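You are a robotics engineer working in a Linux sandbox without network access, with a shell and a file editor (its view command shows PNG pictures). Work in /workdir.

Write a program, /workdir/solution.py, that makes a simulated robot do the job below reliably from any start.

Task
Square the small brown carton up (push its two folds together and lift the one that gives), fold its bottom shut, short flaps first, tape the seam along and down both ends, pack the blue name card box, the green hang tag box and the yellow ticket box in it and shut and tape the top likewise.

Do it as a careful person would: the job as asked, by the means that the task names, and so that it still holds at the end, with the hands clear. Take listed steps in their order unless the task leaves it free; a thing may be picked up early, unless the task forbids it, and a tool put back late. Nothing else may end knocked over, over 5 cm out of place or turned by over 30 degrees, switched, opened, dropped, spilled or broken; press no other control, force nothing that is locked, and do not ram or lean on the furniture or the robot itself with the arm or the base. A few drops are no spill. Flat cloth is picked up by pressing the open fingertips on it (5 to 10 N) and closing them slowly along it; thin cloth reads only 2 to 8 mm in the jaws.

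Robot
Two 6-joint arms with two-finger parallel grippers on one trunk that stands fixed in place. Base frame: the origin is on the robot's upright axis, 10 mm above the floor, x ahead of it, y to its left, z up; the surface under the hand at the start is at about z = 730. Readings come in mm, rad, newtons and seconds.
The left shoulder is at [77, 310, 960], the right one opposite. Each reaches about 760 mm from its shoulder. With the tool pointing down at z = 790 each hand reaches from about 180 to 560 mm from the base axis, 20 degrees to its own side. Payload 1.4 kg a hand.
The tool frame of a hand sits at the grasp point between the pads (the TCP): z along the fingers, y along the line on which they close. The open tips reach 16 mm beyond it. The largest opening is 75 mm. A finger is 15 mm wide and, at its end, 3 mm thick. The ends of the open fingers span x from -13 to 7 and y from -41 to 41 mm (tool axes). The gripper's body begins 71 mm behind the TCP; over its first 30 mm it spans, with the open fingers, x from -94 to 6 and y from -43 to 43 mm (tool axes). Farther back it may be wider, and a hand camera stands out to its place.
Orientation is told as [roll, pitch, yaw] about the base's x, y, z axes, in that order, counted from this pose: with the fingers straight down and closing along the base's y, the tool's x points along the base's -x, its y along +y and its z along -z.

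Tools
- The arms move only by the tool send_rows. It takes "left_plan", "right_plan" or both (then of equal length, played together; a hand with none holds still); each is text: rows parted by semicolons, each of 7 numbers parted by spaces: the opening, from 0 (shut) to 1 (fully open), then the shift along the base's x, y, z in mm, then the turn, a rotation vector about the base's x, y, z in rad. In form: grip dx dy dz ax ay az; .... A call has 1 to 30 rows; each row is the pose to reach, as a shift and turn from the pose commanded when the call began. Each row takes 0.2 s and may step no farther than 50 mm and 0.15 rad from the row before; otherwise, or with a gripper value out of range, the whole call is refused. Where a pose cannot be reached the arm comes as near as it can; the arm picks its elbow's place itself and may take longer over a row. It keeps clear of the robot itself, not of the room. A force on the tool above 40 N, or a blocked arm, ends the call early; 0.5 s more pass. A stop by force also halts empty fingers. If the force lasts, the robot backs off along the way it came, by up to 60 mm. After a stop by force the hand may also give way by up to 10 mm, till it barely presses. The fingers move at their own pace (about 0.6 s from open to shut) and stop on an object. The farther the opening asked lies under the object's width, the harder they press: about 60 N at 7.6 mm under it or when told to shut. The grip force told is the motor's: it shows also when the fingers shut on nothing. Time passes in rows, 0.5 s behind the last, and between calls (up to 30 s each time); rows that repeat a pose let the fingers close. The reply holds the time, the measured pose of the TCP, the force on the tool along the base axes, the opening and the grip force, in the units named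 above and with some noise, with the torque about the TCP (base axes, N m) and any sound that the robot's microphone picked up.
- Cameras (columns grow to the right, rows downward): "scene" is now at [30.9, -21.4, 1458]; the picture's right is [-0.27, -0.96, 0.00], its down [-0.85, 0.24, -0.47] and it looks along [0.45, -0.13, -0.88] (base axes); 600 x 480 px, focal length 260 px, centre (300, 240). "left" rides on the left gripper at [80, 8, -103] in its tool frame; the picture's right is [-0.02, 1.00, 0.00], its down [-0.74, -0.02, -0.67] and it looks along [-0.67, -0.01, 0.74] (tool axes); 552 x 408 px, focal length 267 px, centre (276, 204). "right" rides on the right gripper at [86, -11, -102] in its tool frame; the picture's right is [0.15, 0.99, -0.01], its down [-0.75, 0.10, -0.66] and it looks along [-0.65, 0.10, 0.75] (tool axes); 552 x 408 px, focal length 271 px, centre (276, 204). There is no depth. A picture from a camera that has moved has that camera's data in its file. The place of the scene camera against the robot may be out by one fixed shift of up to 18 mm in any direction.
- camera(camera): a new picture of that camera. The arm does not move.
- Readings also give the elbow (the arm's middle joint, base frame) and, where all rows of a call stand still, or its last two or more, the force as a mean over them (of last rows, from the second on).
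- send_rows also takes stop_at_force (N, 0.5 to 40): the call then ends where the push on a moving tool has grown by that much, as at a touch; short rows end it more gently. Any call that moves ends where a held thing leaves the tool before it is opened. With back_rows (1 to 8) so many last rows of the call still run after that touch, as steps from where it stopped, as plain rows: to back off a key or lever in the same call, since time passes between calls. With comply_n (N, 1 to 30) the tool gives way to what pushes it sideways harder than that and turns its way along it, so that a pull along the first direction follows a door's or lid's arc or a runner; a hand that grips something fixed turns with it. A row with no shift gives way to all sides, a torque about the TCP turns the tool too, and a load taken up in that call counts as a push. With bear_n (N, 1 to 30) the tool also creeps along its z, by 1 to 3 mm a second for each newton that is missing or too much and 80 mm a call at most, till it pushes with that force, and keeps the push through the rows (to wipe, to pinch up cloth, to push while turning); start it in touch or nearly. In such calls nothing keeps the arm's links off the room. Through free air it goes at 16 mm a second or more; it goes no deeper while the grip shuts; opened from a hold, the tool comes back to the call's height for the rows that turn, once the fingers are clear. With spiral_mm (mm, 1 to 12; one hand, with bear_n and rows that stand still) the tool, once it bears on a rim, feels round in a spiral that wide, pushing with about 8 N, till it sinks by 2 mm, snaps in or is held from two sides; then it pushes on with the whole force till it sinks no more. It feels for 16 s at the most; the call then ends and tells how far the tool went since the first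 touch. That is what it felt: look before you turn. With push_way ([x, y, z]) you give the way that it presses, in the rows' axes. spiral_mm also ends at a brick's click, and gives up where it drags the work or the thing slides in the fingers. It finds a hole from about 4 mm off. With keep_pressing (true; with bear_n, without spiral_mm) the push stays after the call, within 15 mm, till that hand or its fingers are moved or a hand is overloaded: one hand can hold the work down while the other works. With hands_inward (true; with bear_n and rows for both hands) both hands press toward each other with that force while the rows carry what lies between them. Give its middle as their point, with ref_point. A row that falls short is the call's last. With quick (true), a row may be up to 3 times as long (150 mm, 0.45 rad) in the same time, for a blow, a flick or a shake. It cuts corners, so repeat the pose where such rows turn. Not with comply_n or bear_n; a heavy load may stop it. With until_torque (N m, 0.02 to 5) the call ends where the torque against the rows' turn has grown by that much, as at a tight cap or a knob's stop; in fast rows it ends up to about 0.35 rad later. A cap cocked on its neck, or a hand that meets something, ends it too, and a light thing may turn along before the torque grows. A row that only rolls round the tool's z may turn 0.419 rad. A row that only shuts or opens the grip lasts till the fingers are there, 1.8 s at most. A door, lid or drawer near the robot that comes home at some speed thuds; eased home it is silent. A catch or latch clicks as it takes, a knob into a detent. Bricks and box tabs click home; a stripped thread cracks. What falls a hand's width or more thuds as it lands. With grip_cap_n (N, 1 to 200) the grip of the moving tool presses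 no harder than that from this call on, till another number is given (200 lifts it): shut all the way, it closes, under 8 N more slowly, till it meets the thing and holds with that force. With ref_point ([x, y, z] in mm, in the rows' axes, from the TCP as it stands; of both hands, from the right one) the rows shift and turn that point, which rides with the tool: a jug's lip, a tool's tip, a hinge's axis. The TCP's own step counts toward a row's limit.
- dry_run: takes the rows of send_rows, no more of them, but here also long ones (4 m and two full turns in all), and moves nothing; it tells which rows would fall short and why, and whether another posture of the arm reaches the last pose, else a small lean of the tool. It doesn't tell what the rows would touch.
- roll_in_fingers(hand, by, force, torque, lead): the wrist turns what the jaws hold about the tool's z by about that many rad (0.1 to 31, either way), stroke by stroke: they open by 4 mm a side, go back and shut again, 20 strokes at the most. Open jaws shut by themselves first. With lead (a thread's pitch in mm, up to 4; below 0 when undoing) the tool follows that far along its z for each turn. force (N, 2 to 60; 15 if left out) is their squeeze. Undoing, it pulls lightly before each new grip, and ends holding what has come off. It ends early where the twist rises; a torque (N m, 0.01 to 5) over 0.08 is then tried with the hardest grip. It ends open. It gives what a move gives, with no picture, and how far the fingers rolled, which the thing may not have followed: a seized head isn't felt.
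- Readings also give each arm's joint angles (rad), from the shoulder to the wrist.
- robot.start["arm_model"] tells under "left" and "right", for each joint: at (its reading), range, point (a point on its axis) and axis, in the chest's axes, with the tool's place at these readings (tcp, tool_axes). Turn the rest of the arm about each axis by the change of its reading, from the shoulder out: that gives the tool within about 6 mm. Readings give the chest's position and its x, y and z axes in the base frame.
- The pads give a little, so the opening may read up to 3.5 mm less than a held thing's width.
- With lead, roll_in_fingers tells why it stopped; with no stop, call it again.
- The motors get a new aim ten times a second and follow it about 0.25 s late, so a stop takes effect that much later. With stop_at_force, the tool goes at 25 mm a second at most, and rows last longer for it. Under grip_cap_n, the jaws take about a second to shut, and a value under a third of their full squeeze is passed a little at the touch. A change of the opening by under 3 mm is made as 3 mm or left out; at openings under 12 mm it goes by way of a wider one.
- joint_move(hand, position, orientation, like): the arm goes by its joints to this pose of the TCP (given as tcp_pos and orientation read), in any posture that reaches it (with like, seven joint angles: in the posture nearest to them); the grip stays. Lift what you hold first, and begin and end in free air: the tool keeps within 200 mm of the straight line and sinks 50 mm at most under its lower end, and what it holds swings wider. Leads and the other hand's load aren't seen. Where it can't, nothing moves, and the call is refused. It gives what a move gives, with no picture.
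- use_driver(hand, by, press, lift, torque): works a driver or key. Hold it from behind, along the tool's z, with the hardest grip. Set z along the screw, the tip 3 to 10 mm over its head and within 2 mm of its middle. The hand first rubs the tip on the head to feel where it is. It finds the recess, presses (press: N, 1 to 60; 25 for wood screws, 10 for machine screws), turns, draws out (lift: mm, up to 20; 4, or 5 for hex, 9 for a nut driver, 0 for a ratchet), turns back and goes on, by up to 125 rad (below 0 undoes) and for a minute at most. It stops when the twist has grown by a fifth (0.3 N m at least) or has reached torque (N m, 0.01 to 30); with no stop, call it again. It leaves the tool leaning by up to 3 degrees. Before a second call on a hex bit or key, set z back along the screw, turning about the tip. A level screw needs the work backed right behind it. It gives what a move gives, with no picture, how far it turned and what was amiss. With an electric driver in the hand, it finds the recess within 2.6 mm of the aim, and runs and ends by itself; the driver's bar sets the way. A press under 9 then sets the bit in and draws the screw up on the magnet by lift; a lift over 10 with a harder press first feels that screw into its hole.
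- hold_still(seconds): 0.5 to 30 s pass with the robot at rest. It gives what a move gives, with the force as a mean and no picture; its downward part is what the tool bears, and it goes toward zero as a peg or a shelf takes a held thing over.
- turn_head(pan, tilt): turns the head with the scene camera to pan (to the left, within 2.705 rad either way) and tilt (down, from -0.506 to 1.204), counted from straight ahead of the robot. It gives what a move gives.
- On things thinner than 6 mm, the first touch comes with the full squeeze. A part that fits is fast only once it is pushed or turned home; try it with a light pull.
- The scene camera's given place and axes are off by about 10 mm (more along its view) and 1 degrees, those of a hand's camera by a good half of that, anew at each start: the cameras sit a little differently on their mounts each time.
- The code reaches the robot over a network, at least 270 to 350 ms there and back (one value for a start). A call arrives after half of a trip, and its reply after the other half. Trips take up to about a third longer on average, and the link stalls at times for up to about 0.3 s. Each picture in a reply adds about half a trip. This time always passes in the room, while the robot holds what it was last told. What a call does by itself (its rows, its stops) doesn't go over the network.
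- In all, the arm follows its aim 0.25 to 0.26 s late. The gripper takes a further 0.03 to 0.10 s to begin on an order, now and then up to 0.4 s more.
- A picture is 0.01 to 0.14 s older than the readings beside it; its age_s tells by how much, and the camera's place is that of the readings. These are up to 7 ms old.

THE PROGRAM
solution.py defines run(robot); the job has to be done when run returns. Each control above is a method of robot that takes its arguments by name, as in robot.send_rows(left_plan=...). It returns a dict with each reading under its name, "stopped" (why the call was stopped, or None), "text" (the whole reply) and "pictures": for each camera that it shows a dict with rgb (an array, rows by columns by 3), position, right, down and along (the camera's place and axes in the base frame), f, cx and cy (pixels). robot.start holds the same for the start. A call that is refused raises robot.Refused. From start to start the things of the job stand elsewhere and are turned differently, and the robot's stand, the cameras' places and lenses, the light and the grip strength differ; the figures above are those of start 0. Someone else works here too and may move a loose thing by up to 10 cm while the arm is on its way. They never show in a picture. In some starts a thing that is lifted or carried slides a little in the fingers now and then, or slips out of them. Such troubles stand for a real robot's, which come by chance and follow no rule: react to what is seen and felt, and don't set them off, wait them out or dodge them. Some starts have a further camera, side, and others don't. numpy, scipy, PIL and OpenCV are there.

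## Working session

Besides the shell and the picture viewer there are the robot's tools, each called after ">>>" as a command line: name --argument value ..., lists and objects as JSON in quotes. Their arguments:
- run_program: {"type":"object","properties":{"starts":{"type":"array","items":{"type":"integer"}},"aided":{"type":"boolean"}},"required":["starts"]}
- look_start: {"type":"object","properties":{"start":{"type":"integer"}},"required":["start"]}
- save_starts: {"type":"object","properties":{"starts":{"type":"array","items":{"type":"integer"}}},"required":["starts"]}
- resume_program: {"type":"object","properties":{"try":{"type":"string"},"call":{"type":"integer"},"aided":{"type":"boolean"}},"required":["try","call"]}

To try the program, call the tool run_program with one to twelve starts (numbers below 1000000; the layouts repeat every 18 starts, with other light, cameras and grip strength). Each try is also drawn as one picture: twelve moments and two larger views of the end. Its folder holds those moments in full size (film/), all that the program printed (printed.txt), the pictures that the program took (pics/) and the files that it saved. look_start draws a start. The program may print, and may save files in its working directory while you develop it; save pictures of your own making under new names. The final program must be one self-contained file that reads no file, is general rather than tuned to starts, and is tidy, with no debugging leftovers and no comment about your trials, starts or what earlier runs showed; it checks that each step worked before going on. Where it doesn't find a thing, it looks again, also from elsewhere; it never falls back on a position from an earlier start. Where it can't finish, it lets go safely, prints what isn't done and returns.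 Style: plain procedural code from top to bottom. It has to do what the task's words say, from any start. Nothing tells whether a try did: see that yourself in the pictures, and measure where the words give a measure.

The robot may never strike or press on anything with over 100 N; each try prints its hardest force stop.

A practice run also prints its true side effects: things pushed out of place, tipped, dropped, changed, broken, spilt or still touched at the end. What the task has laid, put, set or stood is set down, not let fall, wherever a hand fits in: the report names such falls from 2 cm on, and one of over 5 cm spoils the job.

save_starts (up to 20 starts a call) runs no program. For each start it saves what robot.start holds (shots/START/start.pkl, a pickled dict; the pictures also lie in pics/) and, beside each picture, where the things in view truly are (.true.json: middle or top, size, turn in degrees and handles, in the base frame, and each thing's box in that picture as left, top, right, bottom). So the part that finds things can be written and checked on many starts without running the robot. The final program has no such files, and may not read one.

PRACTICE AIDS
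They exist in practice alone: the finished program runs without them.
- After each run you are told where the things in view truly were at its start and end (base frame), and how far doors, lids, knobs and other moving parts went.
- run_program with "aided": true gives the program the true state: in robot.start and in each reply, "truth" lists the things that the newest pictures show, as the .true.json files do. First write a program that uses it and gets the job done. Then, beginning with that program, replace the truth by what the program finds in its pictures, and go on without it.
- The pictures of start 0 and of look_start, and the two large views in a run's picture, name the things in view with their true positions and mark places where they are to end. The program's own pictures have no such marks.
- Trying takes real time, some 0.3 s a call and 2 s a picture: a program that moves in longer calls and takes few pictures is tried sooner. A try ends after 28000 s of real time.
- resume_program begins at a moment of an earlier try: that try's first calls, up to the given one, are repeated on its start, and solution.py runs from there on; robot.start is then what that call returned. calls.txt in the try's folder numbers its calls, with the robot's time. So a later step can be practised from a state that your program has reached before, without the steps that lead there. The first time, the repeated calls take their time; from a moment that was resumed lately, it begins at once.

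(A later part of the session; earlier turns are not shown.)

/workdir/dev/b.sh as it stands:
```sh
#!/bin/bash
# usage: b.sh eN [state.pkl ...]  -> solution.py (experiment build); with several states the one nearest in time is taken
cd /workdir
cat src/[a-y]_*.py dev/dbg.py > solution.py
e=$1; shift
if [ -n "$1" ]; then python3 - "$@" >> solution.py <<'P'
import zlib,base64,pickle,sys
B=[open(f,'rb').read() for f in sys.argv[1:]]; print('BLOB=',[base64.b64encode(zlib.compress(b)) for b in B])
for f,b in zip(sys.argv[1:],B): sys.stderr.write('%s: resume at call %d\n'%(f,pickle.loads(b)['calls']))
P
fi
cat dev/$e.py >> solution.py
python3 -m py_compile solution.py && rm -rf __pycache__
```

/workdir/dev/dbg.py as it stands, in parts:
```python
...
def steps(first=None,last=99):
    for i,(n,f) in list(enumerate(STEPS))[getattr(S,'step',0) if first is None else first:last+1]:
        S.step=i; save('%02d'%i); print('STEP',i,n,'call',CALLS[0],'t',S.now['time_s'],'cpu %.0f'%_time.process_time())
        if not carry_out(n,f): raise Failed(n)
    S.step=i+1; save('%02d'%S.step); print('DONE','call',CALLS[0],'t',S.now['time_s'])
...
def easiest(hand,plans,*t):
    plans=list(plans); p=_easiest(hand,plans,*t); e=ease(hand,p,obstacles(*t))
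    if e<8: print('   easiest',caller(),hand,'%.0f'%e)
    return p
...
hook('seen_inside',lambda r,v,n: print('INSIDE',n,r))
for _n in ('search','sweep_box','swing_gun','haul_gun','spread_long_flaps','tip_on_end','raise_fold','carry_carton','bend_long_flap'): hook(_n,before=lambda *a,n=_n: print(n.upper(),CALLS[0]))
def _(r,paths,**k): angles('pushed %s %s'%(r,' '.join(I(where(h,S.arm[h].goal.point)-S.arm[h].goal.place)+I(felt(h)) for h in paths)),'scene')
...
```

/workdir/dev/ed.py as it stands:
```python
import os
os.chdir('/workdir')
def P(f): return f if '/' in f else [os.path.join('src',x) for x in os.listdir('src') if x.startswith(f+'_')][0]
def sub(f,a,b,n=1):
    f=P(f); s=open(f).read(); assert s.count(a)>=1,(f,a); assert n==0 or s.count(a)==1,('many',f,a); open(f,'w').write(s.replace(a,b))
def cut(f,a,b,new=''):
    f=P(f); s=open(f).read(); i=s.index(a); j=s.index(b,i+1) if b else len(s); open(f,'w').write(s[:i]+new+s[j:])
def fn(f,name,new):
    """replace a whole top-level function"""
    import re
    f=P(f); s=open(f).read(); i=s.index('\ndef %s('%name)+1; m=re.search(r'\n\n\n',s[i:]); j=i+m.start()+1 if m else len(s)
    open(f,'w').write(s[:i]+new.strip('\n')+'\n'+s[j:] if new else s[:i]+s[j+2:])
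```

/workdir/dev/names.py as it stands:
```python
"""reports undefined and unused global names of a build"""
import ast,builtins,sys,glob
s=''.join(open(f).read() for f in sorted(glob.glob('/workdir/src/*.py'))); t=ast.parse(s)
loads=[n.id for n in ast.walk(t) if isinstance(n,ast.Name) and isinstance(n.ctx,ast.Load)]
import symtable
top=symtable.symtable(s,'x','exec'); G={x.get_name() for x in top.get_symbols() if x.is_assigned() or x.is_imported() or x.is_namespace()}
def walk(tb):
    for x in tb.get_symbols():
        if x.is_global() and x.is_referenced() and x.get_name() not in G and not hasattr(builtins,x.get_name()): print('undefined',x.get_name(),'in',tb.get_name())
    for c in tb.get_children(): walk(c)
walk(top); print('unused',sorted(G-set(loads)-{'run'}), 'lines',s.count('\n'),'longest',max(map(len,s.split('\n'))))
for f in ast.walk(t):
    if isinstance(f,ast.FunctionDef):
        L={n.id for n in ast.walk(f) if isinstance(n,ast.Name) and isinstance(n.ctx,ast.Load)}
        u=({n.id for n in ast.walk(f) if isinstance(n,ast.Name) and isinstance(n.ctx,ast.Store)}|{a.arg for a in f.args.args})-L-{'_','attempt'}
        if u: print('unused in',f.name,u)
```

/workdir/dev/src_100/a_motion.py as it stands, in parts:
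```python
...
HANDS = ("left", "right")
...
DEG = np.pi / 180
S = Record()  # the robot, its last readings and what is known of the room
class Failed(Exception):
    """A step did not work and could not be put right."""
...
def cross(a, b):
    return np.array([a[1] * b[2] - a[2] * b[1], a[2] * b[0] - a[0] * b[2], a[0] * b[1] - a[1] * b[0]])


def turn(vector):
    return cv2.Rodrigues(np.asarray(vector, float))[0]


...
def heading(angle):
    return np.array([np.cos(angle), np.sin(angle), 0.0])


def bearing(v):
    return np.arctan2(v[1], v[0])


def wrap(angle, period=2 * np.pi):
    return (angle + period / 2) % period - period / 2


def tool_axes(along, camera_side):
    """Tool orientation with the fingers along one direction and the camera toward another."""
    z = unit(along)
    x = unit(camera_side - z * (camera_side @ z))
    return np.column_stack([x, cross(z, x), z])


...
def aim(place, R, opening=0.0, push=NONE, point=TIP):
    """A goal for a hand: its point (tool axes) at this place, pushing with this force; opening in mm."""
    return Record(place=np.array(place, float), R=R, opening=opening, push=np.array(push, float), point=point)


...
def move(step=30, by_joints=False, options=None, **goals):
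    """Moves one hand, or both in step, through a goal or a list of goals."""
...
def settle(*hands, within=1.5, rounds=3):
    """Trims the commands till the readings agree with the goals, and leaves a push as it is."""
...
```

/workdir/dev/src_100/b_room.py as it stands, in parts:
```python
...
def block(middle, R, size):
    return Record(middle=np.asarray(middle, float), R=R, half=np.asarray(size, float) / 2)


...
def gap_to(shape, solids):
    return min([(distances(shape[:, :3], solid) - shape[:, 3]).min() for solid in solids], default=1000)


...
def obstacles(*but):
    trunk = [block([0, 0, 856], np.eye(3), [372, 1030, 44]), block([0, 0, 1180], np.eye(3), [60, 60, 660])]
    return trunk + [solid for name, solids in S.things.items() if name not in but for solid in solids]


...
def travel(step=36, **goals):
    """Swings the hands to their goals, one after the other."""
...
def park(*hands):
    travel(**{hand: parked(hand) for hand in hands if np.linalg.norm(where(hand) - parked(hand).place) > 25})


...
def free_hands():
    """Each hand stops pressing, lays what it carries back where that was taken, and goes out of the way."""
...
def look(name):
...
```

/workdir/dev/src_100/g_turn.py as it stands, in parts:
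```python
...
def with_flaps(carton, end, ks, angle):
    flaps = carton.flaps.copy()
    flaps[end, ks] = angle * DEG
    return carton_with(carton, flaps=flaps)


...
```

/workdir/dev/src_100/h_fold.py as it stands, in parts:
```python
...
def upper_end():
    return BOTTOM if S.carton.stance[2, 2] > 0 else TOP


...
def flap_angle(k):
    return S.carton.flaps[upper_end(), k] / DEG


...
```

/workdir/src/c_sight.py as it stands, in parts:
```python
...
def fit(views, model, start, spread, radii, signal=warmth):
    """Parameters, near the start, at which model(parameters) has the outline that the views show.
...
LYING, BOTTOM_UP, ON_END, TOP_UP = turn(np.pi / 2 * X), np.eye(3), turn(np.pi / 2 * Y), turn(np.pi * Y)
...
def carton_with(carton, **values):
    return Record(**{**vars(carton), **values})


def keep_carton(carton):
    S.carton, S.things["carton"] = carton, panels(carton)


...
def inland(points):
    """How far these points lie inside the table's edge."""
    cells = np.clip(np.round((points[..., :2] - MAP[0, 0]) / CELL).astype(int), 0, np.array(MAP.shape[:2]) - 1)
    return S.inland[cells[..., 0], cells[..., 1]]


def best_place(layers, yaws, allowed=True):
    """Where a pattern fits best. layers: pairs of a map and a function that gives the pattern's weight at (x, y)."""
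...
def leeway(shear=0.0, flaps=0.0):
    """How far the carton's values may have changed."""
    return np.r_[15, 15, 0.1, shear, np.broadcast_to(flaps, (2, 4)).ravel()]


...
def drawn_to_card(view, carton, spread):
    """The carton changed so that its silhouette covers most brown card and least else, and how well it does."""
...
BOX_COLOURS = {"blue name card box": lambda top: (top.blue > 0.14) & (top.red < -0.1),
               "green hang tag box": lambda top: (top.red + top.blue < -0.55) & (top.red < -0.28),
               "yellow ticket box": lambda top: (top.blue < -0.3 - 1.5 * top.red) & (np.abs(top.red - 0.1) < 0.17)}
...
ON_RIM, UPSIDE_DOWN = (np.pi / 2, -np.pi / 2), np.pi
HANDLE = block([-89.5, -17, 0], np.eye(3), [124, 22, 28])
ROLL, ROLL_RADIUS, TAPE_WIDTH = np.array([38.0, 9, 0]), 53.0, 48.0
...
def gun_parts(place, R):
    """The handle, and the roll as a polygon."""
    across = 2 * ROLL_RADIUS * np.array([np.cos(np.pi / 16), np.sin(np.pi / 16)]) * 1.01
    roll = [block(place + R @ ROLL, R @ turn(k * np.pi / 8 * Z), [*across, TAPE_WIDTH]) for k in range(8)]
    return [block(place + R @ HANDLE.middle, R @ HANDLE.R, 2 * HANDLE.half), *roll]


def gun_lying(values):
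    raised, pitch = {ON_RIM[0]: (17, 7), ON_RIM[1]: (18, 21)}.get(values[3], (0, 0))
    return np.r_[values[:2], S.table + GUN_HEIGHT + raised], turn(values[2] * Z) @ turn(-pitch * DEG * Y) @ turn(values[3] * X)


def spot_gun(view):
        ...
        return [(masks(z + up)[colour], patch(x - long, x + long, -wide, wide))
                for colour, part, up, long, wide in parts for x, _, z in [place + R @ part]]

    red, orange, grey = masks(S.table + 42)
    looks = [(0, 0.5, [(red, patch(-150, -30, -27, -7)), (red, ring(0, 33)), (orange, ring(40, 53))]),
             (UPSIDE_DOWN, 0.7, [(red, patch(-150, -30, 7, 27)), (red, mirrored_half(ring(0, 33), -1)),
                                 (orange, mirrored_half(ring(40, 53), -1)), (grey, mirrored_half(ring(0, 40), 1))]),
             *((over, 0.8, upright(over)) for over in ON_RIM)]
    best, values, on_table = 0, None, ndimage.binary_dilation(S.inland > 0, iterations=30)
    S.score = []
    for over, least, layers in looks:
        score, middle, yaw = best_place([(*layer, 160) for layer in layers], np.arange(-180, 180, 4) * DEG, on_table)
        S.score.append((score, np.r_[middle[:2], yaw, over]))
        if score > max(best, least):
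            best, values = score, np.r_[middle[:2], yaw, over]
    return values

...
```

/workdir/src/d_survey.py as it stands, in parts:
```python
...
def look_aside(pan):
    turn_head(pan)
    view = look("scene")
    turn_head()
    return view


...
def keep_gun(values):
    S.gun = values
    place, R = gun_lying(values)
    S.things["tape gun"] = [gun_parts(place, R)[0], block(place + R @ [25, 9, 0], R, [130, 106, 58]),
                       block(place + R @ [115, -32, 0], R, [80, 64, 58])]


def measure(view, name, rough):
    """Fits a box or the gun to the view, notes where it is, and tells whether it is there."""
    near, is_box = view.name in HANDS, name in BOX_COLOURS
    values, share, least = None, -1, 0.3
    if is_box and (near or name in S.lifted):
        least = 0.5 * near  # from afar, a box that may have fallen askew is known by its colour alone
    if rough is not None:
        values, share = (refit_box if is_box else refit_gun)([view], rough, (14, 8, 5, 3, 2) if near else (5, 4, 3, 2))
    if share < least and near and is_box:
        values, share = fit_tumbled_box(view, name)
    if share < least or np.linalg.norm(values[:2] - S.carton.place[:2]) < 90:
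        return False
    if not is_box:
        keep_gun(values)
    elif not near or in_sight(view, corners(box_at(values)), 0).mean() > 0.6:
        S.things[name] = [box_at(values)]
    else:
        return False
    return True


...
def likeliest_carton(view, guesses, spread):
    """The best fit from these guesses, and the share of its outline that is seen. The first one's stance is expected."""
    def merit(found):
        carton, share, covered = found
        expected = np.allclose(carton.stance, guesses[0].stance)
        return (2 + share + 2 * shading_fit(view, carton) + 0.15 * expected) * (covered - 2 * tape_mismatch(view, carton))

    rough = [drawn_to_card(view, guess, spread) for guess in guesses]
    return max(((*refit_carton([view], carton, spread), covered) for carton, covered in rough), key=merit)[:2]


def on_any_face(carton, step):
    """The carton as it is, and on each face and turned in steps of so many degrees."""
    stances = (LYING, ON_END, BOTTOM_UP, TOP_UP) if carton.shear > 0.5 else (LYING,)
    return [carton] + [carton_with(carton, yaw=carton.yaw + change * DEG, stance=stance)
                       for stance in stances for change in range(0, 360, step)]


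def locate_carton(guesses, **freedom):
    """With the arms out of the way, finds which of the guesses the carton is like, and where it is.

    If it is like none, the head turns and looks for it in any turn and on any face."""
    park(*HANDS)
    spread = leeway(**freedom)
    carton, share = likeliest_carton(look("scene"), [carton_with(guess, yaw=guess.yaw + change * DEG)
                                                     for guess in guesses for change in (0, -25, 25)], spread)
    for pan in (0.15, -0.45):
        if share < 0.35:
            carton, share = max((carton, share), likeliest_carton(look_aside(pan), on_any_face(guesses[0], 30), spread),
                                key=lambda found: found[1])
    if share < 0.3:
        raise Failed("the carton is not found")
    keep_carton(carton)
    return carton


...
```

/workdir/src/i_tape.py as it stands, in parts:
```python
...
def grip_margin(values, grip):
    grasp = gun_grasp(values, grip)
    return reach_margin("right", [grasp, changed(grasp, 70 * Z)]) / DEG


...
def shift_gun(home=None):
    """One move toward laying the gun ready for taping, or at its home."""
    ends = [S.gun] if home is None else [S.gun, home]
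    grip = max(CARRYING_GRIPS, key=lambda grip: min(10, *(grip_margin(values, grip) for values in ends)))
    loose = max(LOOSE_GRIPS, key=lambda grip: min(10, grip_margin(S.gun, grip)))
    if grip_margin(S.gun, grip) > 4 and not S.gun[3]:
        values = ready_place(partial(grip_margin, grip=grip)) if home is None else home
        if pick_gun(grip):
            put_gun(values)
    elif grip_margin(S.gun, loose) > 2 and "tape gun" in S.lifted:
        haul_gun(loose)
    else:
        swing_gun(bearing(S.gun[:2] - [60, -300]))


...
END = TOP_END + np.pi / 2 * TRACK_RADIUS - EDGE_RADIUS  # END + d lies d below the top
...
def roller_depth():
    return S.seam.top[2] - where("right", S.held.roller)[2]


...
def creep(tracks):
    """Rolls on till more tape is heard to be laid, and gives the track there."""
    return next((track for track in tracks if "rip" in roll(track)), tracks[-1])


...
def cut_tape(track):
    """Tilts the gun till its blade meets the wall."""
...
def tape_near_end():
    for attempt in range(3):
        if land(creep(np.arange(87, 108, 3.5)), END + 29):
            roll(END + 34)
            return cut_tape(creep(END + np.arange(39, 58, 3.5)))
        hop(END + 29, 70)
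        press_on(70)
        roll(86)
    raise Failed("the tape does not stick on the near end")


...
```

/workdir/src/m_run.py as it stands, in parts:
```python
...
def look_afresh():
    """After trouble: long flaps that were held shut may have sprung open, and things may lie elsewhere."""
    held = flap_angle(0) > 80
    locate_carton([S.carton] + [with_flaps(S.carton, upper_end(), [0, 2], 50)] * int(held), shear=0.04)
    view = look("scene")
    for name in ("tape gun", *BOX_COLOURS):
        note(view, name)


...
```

```bash
cd /workdir && python3 - <<'E'
exec(open('/workdir/dev/ed.py').read())
cut('c','    best, values, on_table = 0, None',None,'''    found, on_table = [], ndimage.binary_dilation(S.inland > 0, iterations=30)
    for over, least, layers in looks:
        score, middle, yaw = best_place([(*layer, 160) for layer in layers], np.arange(-180, 180, 4) * DEG, on_table)
        if score > least:
            values = np.r_[middle[:2], yaw, over]
            found.append((score + refit_gun([view], values, search_radii(view))[1], values))
    return max(found, key=lambda pair: pair[0], default=(0, None))[1]


def refit_gun(views, values, radii):
    return fit(views, lambda v: gun_parts(*gun_lying(v)), values, [15, 15, 0.15, 0], radii, redness)


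def search_radii(view):
    return (14, 8, 5, 3, 2) if view.name in HANDS else (5, 4, 3, 2)
''')
sub('d','rough, (14, 8, 5, 3, 2) if near else (5, 4, 3, 2))','rough, search_radii(view))')
sub('d','''block(place + R @ [25, 9, 0], R, [130, 106, 58]),
                       block(''','''block(place + R @ [25, 9, 0], R, [130, 106, 58]),
                            block(''')
fn('i','swing_gun','''
def push_gun(track):
    """The shut right fingertips come down, pass through the places that track gives for their tilt, and rise."""
    outward = heading(bearing(S.gun[:2] - [60, -300]))

    def stroke(tilt, roll):
        axes, places = tool_axes(np.sin(tilt) * outward - np.cos(tilt) * Z, -outward) @ turn(roll * Z), track(tilt)
        return [aim(place, axes) for place in (places[0] + 60 * Z, *places, 0.7 * places[-1] + 0.3 * places[-2] + 60 * Z)]

    start, *rest = easiest("right", (stroke(tilt * DEG, roll * DEG) for tilt in (0, 20, 35, 45, 50, 55, 60)
                                     for roll in (0, 35, -35, 70, -70)), "tape gun")
    travel(right=start)
    settle("right", within=2)
    move(8, right=rest)


def swing_gun(yaw):
    """Turns the lying gun round its roll toward this yaw, by pushing its handle sideways."""
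    place, R = gun_lying(S.gun)
    angle, pivot = np.clip(wrap(yaw - S.gun[2]), -55 * DEG, 55 * DEG), place + R @ ROLL
    handle, beside = R @ (HANDLE.middle - ROLL) - 3 * Z, np.sign(angle) * cross(Z, R[:, 0])
    push_gun(lambda tilt: [pivot + turn(part * (angle + 0.15 * np.sign(angle)) * Z) @ (handle + (30 + 14 * np.tan(tilt)) * beside)
                           for part in np.linspace(0, 1, 4)])
    keep_gun(np.r_[(pivot - turn(angle * Z) @ R @ ROLL)[:2], S.gun[2] + angle, S.gun[3]])


def lay_gun_flat():
    """Tips the gun from its rim onto its plate, or onto its other side if there is no room for that."""
    place, R = gun_lying(S.gun)
    hub = place + R @ ROLL
    landing = np.r_[hub - 80 * R[:, 2], ROLL_RADIUS][None]
    fits = inland(landing)[0] > 50 and gap_to(landing, obstacles("tape gun")) > 0
    way = -R[:, 2] if fits else R[:, 2]
    push_gun(lambda tilt: [hub + 28 * Z + along * way for along in (-65, -20, 40)])
    keep_gun(np.r_[(place + 70 * way)[:2], S.gun[2], 0 if fits else UPSIDE_DOWN])
''')
sub('i','''    if grip_margin(S.gun, grip) > 4 and not S.gun[3]:
''','''    if S.gun[3] in ON_RIM:
        lay_gun_flat()
    elif grip_margin(S.gun, grip) > 4 and not S.gun[3]:
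''')
sub('m','''    locate_carton([S.carton] + [with_flaps(S.carton, upper_end(), [0, 2], 50)] * int(held), shear=0.04)
''','''    locate_carton(on_any_face(S.carton, 90) + [with_flaps(S.carton, upper_end(), [0, 2], 50)] * int(held), shear=0.04)
''')
sub('i','''            return cut_tape(creep(END + np.arange(39, 58, 3.5)))
''','''            return cut_tape(creep(END + np.clip(31 - roller_depth(), 0, 15) + np.arange(39, 58, 3.5)))
''')
sub('dev/dbg.py',"'haul_gun',","'haul_gun','lay_gun_flat',")
E
python3 dev/names.py; sed -n '/^def fold_short_flaps/,/^def hold_long/p' src/h_fold.py | head -75; sed -n '/^def pack/,$p' src/j_pack.py
```

```text
unused [] lines 2574 longest 136
def fold_short_flaps():
    for attempt in range(3):
        bring_carton(S.folding, S.carton.stance)
        folded = push_short_flaps()
        locate_carton([S.carton], shear=0.04)
        if folded:
            return
        spread_long_flaps()
        locate_carton([S.carton], shear=0.04)
    raise Failed("the short flaps do not fold")


def flap_angle(k):
    return S.carton.flaps[upper_end(), k] / DEG


def see_long_flaps(*angles):
    """Finds at which of the angles each long flap stands, from how much it hides of the gap between the short flaps."""
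    set_flaps([0, 2], angles[0])
    carton, view = locate_carton([S.carton], shear=0.03), look("scene")
    picture = colours(cv2.GaussianBlur(view.rgb, (0, 0), 0.8))
    card = is_card(picture) & (silhouette(view, panels(carton)) > 0)
    lit = card & (picture.light > 0.5 * np.percentile(picture.light[card], 75))
    gap = block(carton.place + (S.table + SEAM_HEIGHT[upper_end()]) * Z, turn(carton.yaw * Z), [LENGTH - 2 * FLAP - 16, WIDTH, 0])

    def hidden(k, angle):
        flap = panels(with_flaps(carton, upper_end(), k, angle))[3 * k + 1 + upper_end()]
        return np.vdot(silhouette(view, [gap]) * silhouette(view, [flap]), 2.0 * lit - 1)

    for k in (0, 2):
        set_flaps(k, max(angles, key=partial(hidden, k)))


def bend_long_flap(k):
    """The left fingers pinch a long flap and bend it halfway. They bear down on the carton, or it would tip."""
    inward, ahead = on_flap(k, 0, 0)[1], heading(wrap(S.carton.yaw, np.pi))

    def holding(slant, angle, radius=49, opening=0, down=0, aside=0):
        place, way = on_flap(k, angle, radius)
        out = np.cos(angle * DEG) * Z + np.sin(angle * DEG) * inward
        return aim(place + BOARD / 2 * way, tool_axes(np.sin(slant * DEG) * ahead - np.cos(slant * DEG) * out, -ahead),
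                   opening, aside * inward - down * Z)

    stages = [(0, 100, 40), (0,), (0, 49, 0, 8, 1), (16, 49, 0, 10, 2.5), (32, 49, 0, 10, 2.5), (47, 49, 0, 10, 2.5),
              (28, 49, 0, 4, 1), (24,), (24, 100, 30)]
    over, grip, *path, away = easiest("left", ([holding(s, *stage) for stage in stages] for s in (30, 38, 45)), "carton")
    travel(left=over)
    check_carton()
    settle("left", within=3)
    move(10, left=changed(grip, opening=over.opening))
    move(options=dict(grip_cap_n=FLAP_GRIP), left=[grip] * 6)
    if holds_flap("left") and move(10, left=path):
        set_flaps([k], 24)
    open_fingers("left", away.opening)
    move(12, left=away)
    locate_carton([S.carton], shear=0.03)


def pressing(place, inward, push=NONE):
    """The open fingers side by side on a long flap."""
    return aim(place, tool_axes(inward - 0.78 * Z, -Z), 60, push, TIP + 3 * X)


def press_long_flaps():
    """Both hands press the bent long flaps shut, each against the other."""
    paths = {hand: [] for hand in HANDS}
    for hand, angle in product(HANDS, (15, 26, 40, 52, 65, 78, 90)):
        k = facing(SIDE[hand] * Y)
        radius = np.interp(angle, [26, 90], [57, 49])
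        place, way = on_flap(k, angle, radius)
        push = (angle > 30) * (CREASE / radius * way + 1.5 * unit(on_flap(k, angle, 0)[0] - place) * (angle < 60))
        paths[hand].append(pressing(place, on_flap(k, 0, 0)[1], push))
    travel(**{hand: changed(path[0], -25 * path[0].R[:, 2]) for hand, path in paths.items()})
    check_carton()
    move(10, **{hand: path[0] for hand, path in paths.items()})
def pack_box(number, name):
    box, point = S.things[name][0], np.array([-22.0 * (number == 2), 0, 31])
    plan = easiest("left", ([aim(np.r_[box.middle[:2], S.table + up], tool_axes(-Z, side * box.R[:, 0]), OPEN, point=point)
                             for up in (70, 0)] for side in (1, -1)), name)
    if not lies_flat(box) or ease("left", plan, obstacles(name)) < 4:
        return move_box(name)
    if not take_box(name, plan[1]):
        return
    foot = S.arm["left"].load[1] * [1, 0, 1] + box.half[2] * Z
    over, *inside, put = way_in(number, foot)
    travel(25, left=over)
    check_carton()
    settle("left", within=2)
    if not carries("left"):
        return
    move(10, left=inside)
    settle("left", within=1.5)
    move(6, left=put)
    unload("left")
    opening = S.now["left_width"] + 9
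    move(8, left=[put] + [changed(goal, opening=opening) for goal in (put, put, put, *inside[::-1], over)])


def seen_inside(views, name):
    mouth = block(S.carton.place + (S.table + 160) * Z, turn(S.carton.yaw * Z), [LENGTH - 20, WIDTH - 20, 0])
    return max(np.vdot(silhouette(view, [mouth]), BOX_COLOURS[name](colours(view.rgb))) for view in views) > 150


def pack(name):
    for attempt in range(10):
        if name not in S.things and seen_inside(inspect_carton("left"), name):
            return
        bring_carton(S.folding, TOP_UP, 2)
        if rests_on_table(name):
            pack_box(list(BOX_COLOURS).index(name), name)
    raise Failed(f"the {name} does not get into the carton")
```

```bash
cd /workdir && python3 - <<'E'
exec(open('/workdir/dev/ed.py').read())
fn('d','on_any_face','''
def turned(carton, *degrees):
    return [carton_with(carton, yaw=carton.yaw + change * DEG) for change in degrees]


def tipped(carton):
    """How else the squared carton may stand. Till it is taped, its two ends look alike."""
    stances = (LYING, ON_END, BOTTOM_UP, TOP_UP)[:3 + bool(carton.taped)] if carton.shear > 0.5 else ()
    return [guess for stance in stances if not np.allclose(stance, carton.stance)
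            for guess in turned(carton_with(carton, stance=stance), 0, 90, 180, 270)]
''')
fn('d','locate_carton','''
def locate_carton(guesses, **freedom):
    """With the arms out of the way, finds which of the guesses the carton is like, and where it is.

    If it is like none, the head turns and looks for it in any turn and on any face."""
    park(*HANDS)
    carton, share = likeliest_carton(look("scene"), guesses, leeway(**freedom))
    for pan in (0.15, -0.45):
        if share < 0.35:
            anyhow = turned(guesses[0], 0, -60, 60) + tipped(guesses[0])
            carton, share = max((carton, share), likeliest_carton(look_aside(pan), anyhow, leeway(**freedom)),
                                key=lambda found: found[1])
    if share < 0.3:
        raise Failed("the carton is not found")
    keep_carton(carton)
    return carton
''')
sub('d','''    rough = [drawn_to_card(view, guess, spread) for guess in guesses]
''','''    rough = [drawn_to_card(view, carton, spread) for guess in guesses for carton in turned(guess, 0, -25, 25)]
''')
sub('m','''    held = flap_angle(0) > 80
    locate_carton(on_any_face(S.carton, 90) + [with_flaps(S.carton, upper_end(), [0, 2], 50)] * int(held), shear=0.04)
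''','''    sprung = [with_flaps(S.carton, upper_end(), [0, 2], 50)] if flap_angle(0) > 80 else []
    empty = all(name in S.things for name in BOX_COLOURS)
    locate_carton([S.carton, *sprung, *(tipped(S.carton) if empty else [])], shear=0.04)
''')
E
grep -n "tipped\|turned" src/*.py | cut -c1-150; sed -n '/^def hold_long/,$p' src/h_fold.py
```

```text
src/d_survey.py:109:    """Looks for a thing with the head turned to either side, then with a hand's camera."""
src/d_survey.py:152:    rough = [drawn_to_card(view, carton, spread) for guess in guesses for carton in turned(guess, 0, -25, 25)]
src/d_survey.py:156:def turned(carton, *degrees):
src/d_survey.py:160:def tipped(carton):
src/d_survey.py:164:            for guess in turned(carton_with(carton, stance=stance), 0, 90, 180, 270)]
src/d_survey.py:175:            anyhow = turned(guesses[0], 0, -60, 60) + tipped(guesses[0])
src/g_turn.py:78:    """A fingertip on a long wall of the carton at this spot, when that has been tipped by a part of a right angle."""
src/g_turn.py:79:    ahead, tipped = heading((1 - part) * wrap(spot.yaw, np.pi)), part * np.pi / 2
src/g_turn.py:82:    height = (LENGTH / 2 + BOARD + OFF_MIDDLE) * np.sin(tipped) + 110 * np.cos(tipped) + up
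src/g_turn.py:122:            raise Failed("the carton stands where it cannot be turned over")
src/m_run.py:34:    locate_carton([S.carton, *sprung, *(tipped(S.carton) if empty else [])], shear=0.04)
def hold_long_flaps():
    """The left fingers, one on each long flap, press both shut and stay there."""
    k, yaw = facing(Y), wrap(S.carton.yaw, np.pi)
    across, path = heading(yaw + np.pi / 2), []
    for angle in (45, 55, 65, 75, 83, 90):
        place = on_flap(k, angle, 51)[0]
        aside = (place - S.carton.place) @ across
        path.append(fork(place - aside * across, yaw, S.taping[upper_end()].swivel, 2 * aside,
                         np.interp(angle, [45, 65, 90], [0.1, 11, 16])))
    travel(left=changed(path[0], 45 * Z, push=NONE))
    check_carton()
    settle("left", within=2)
    if not push_through({"left": path}, most=22):
        raise Failed("the long flaps do not shut")
    move(left=changed(path[-1], place=where("left"), push=-HOLDING_FORCE * Z))
    set_flaps([k, facing(-Y)], 90)
```

```bash
cd /workdir && sed -i 's/\btipped(/other_stances(/g' src/d_survey.py src/m_run.py && python3 dev/names.py && cat > dev/e49.py <<'E'
def main(robot):
    if S.step==15: free_hands(); look_afresh(); steps(15,16)
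    else: steps(S.step,S.step+1); look_afresh()
E
dev/b.sh e49 runs/101_start116/state_04.pkl runs/101_start109/state_09.pkl runs/101_start121/state_trouble617.pkl
```

```text
unused [] lines 2578 longest 136runs/101_start116/state_04.pkl: resume at call 108
runs/101_start109/state_09.pkl: resume at call 500
runs/101_start121/state_trouble617.pkl: resume at call 617
```

>>> resume_program --try "101_start121" --call 617 --aided true

```text
start 121: the program ran to its end; ended at 3016 s after 272 calls; force stops 0; side effects: none; picture: runs/102_start121/film.png
truly, at the start (base frame, mm): small brown carton middle [268.0, -211.0, 742.0], turned -65.0 degrees; blue name card box middle [500.0, -56.0, 756.0], turned -17.0 degrees; small brown carton inside top [232.0, -228.0, 814.0], turned -65.0 degrees; green hang tag box middle [214.0, 105.0, 756.0], turned -149.0 degrees; yellow ticket box middle [347.0, 18.0, 756.0], turned -123.0 degrees; small brown carton back wall middle [328.0, -338.0, 751.0], turned to 178.0 degrees (shut 90.0, open 0.0); small brown carton back top flap middle [401.0, -303.0, 751.0], turned to 0.0 degrees (shut 90.0, open 0.0); small brown carton back bottom flap middle [254.0, -372.0, 751.0], turned to 0.0 degrees (shut 90.0, open 0.0); small brown carton front top flap middle [342.0, -177.0, 742.0], turned to 0.0 degrees (shut 90.0, open 0.0); small brown carton front bottom flap middle [194.0, -246.0, 742.0], turned to 0.0 degrees (shut 90.0, open 0.0); small brown carton left wall middle [251.0, -175.0, 749.0], turned to 2.0 degrees (shut 90.0, open 0.0); small brown carton left top flap middle [321.0, -142.0, 749.0], turned to 0.0 degrees (shut 90.0, open 0.0); small brown carton left bottom flap middle [181.0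, -208.0, 749.0], turned to 0.0 degrees (shut 90.0, open 0.0); red tape gun middle [385.0, -640.0, 770.0], turned 32.0 degrees; leaflet middle [696.0, -351.0, 873.0], turned -93.0 degrees
truly, at the end (base frame, mm): yellow ticket box middle [448.0, 24.0, 795.0], turned 82.0 degrees; red tape gun middle [508.0, -635.0, 786.0], turned -94.0 degrees; leaflet middle [696.0, -351.0, 873.0], turned -93.0 degrees
truly, parts that move: small brown carton back wall turns from 90 (shut) to 0 (open) degrees: 178 at the start, 45 to 178 on the way, 92.4 at the end; small brown carton back top flap turns from 90 (shut) to 0 (open) degrees: 0 at the start, -2.4 to 90.3 on the way, 52.2 at the end; small brown carton back bottom flap turns from 90 (shut) to 0 (open) degrees: 0 at the start, -4 to 90.4 on the way, 90 at the end; small brown carton front top flap turns from 90 (shut) to 0 (open) degrees: 0 at the start, -1.9 to 90.3 on the way, 52.5 at the end; small brown carton front bottom flap turns from 90 (shut) to 0 (open) degrees: 0 at the start, -4.1 to 90.4 on the way, 90 at the end; small brown carton left wall turns from 90 (shut) to 0 (open) degrees: 2 at the start, 2 to 135 on the way, 87.6 at the end; small brown carton left top flap turns from 90 (shut) to 0 (open) degrees: 0 at the start, -1.8 to 154.8 on the way, 88.6 at the end; small brown carton left bottom flap turns from 90 (shut) to 0 (open) degrees: 0 at the start, 0 to 158.5 on the way, 89.7 at the end
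```

```bash
cd /workdir && d=$(ls -d runs/*_start121 | tail -1); sed -E 's/ (bb|fb|lb|rb|bt|ft|lt|rt)=[0-9]+//g' $d/out.txt | cut -c1-170 | grep -v "^  top\|^  land" | head -40
```

```text
SEE 623 TOP_UP [446 30] yaw 172 sh 91 0.67  | C[459 103 788] y-8 t90
  meas 624 s blue NO 0.43 [0 0] 0 off [-457 -68] 7 t0
  meas 624 s green NO 0.43 [0 0] 0 off [-444 2] 8 t0
  meas 624 s yellow NO 0.43 [0 0] 0 off [-448 -24] -82 t0
STEP 15 taping the top call 624 t 1636.2 cpu 11
  meas 626 r tape ok 0.44 [361 -353] 168 off [-4 4] 0 t90
LAY_GUN_FLAT 626
  meas 632 r tape NO 0.26 [353 -414] -172 off [-7 -1] 0 t90
  meas 634 r tape NO 0.01 [530 -453] -24 off [170 -40] -32 t90
  meas 636 r tape NO 0.07 [530 -450] -24 off [170 -37] -32 t90
  meas 640 r tape ok 0.32 [356 -408] -172 off [-4 5] -0 t90
LAY_GUN_FLAT 640
  meas 644 r tape NO 0.32 [0 0] 0 off [-378 473] -30 t90
  meas 646 r tape NO 0.17 [530 -468] -8 off [152 5] -38 t90
  meas 648 r tape ok 0.43 [374 -488] -146 off [-4 -15] 4 t90
  meas 651 r tape NO 0.20 [374 -488] -146 off [-4 -15] 4 t90
GUN 651 (-52, 12, 1) 60.0
  meas 653 r tape NO 0.20 [0 0] 0 off [-378 473] -30 t90
  meas 655 r tape NO 0.18 [530 -468] -12 off [152 5] -42 t90
  meas 657 r tape ok 0.63 [373 -470] -151 off [-5 3] -1 t90
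LAY_GUN_FLAT 657
  meas 661 r tape NO 0.63 [0 0] 0 off [-419 527] -54 t90
  meas 663 r tape ok 0.31 [414 -522] -127 off [-5 5] -1 t90
LAY_GUN_FLAT 663
  meas 668 r tape NO 0.29 [464 -552] -108 off [-7 2] -3 t90
  meas 670 r tape ok 0.59 [464 -555] -106 off [-7 -1] -1 t90
LAY_GUN_FLAT 670
  meas 674 r tape ok 0.32 [532 -555] -82 off [7 6] 4 t90
  meas 677 r tape NO 0.23 [532 -555] -82 off [7 6] 4 t90
GUN 677 (-72, 10, -1) 60.0
  meas 680 r tape NO 0.23 [0 0] 0 off [-525 561] 86 t90
  meas 682 r tape NO 0.16 [512 -564] -92 off [-13 -3] -6 t90
  meas 684 r tape NO 0.16 [0 0] 0 off [-525 561] 86 t90
  meas 688 r tape ok 0.59 [518 -555] -86 off [-7 6] 0 t90
LAY_GUN_FLAT 688
TROUBLE 690 Failed('the tape gun cannot be picked up') take_gun:2164<shut_and_tape:2409<carry_out:2559 
SEE 696 TOP_UP [447 30] yaw 172 sh 89 0.65  | C[459 103 788] y-8 t90
  meas 697 s blue NO 0.54 [0 0] 0 off [-457 -68] 7 t0
  meas 697 s green NO 0.54 [0 0] 0 off [-444 2] 8 t0
  meas 697 s yellow NO 0.54 [0 0] 0 off [-448 -24] -82 t0
```

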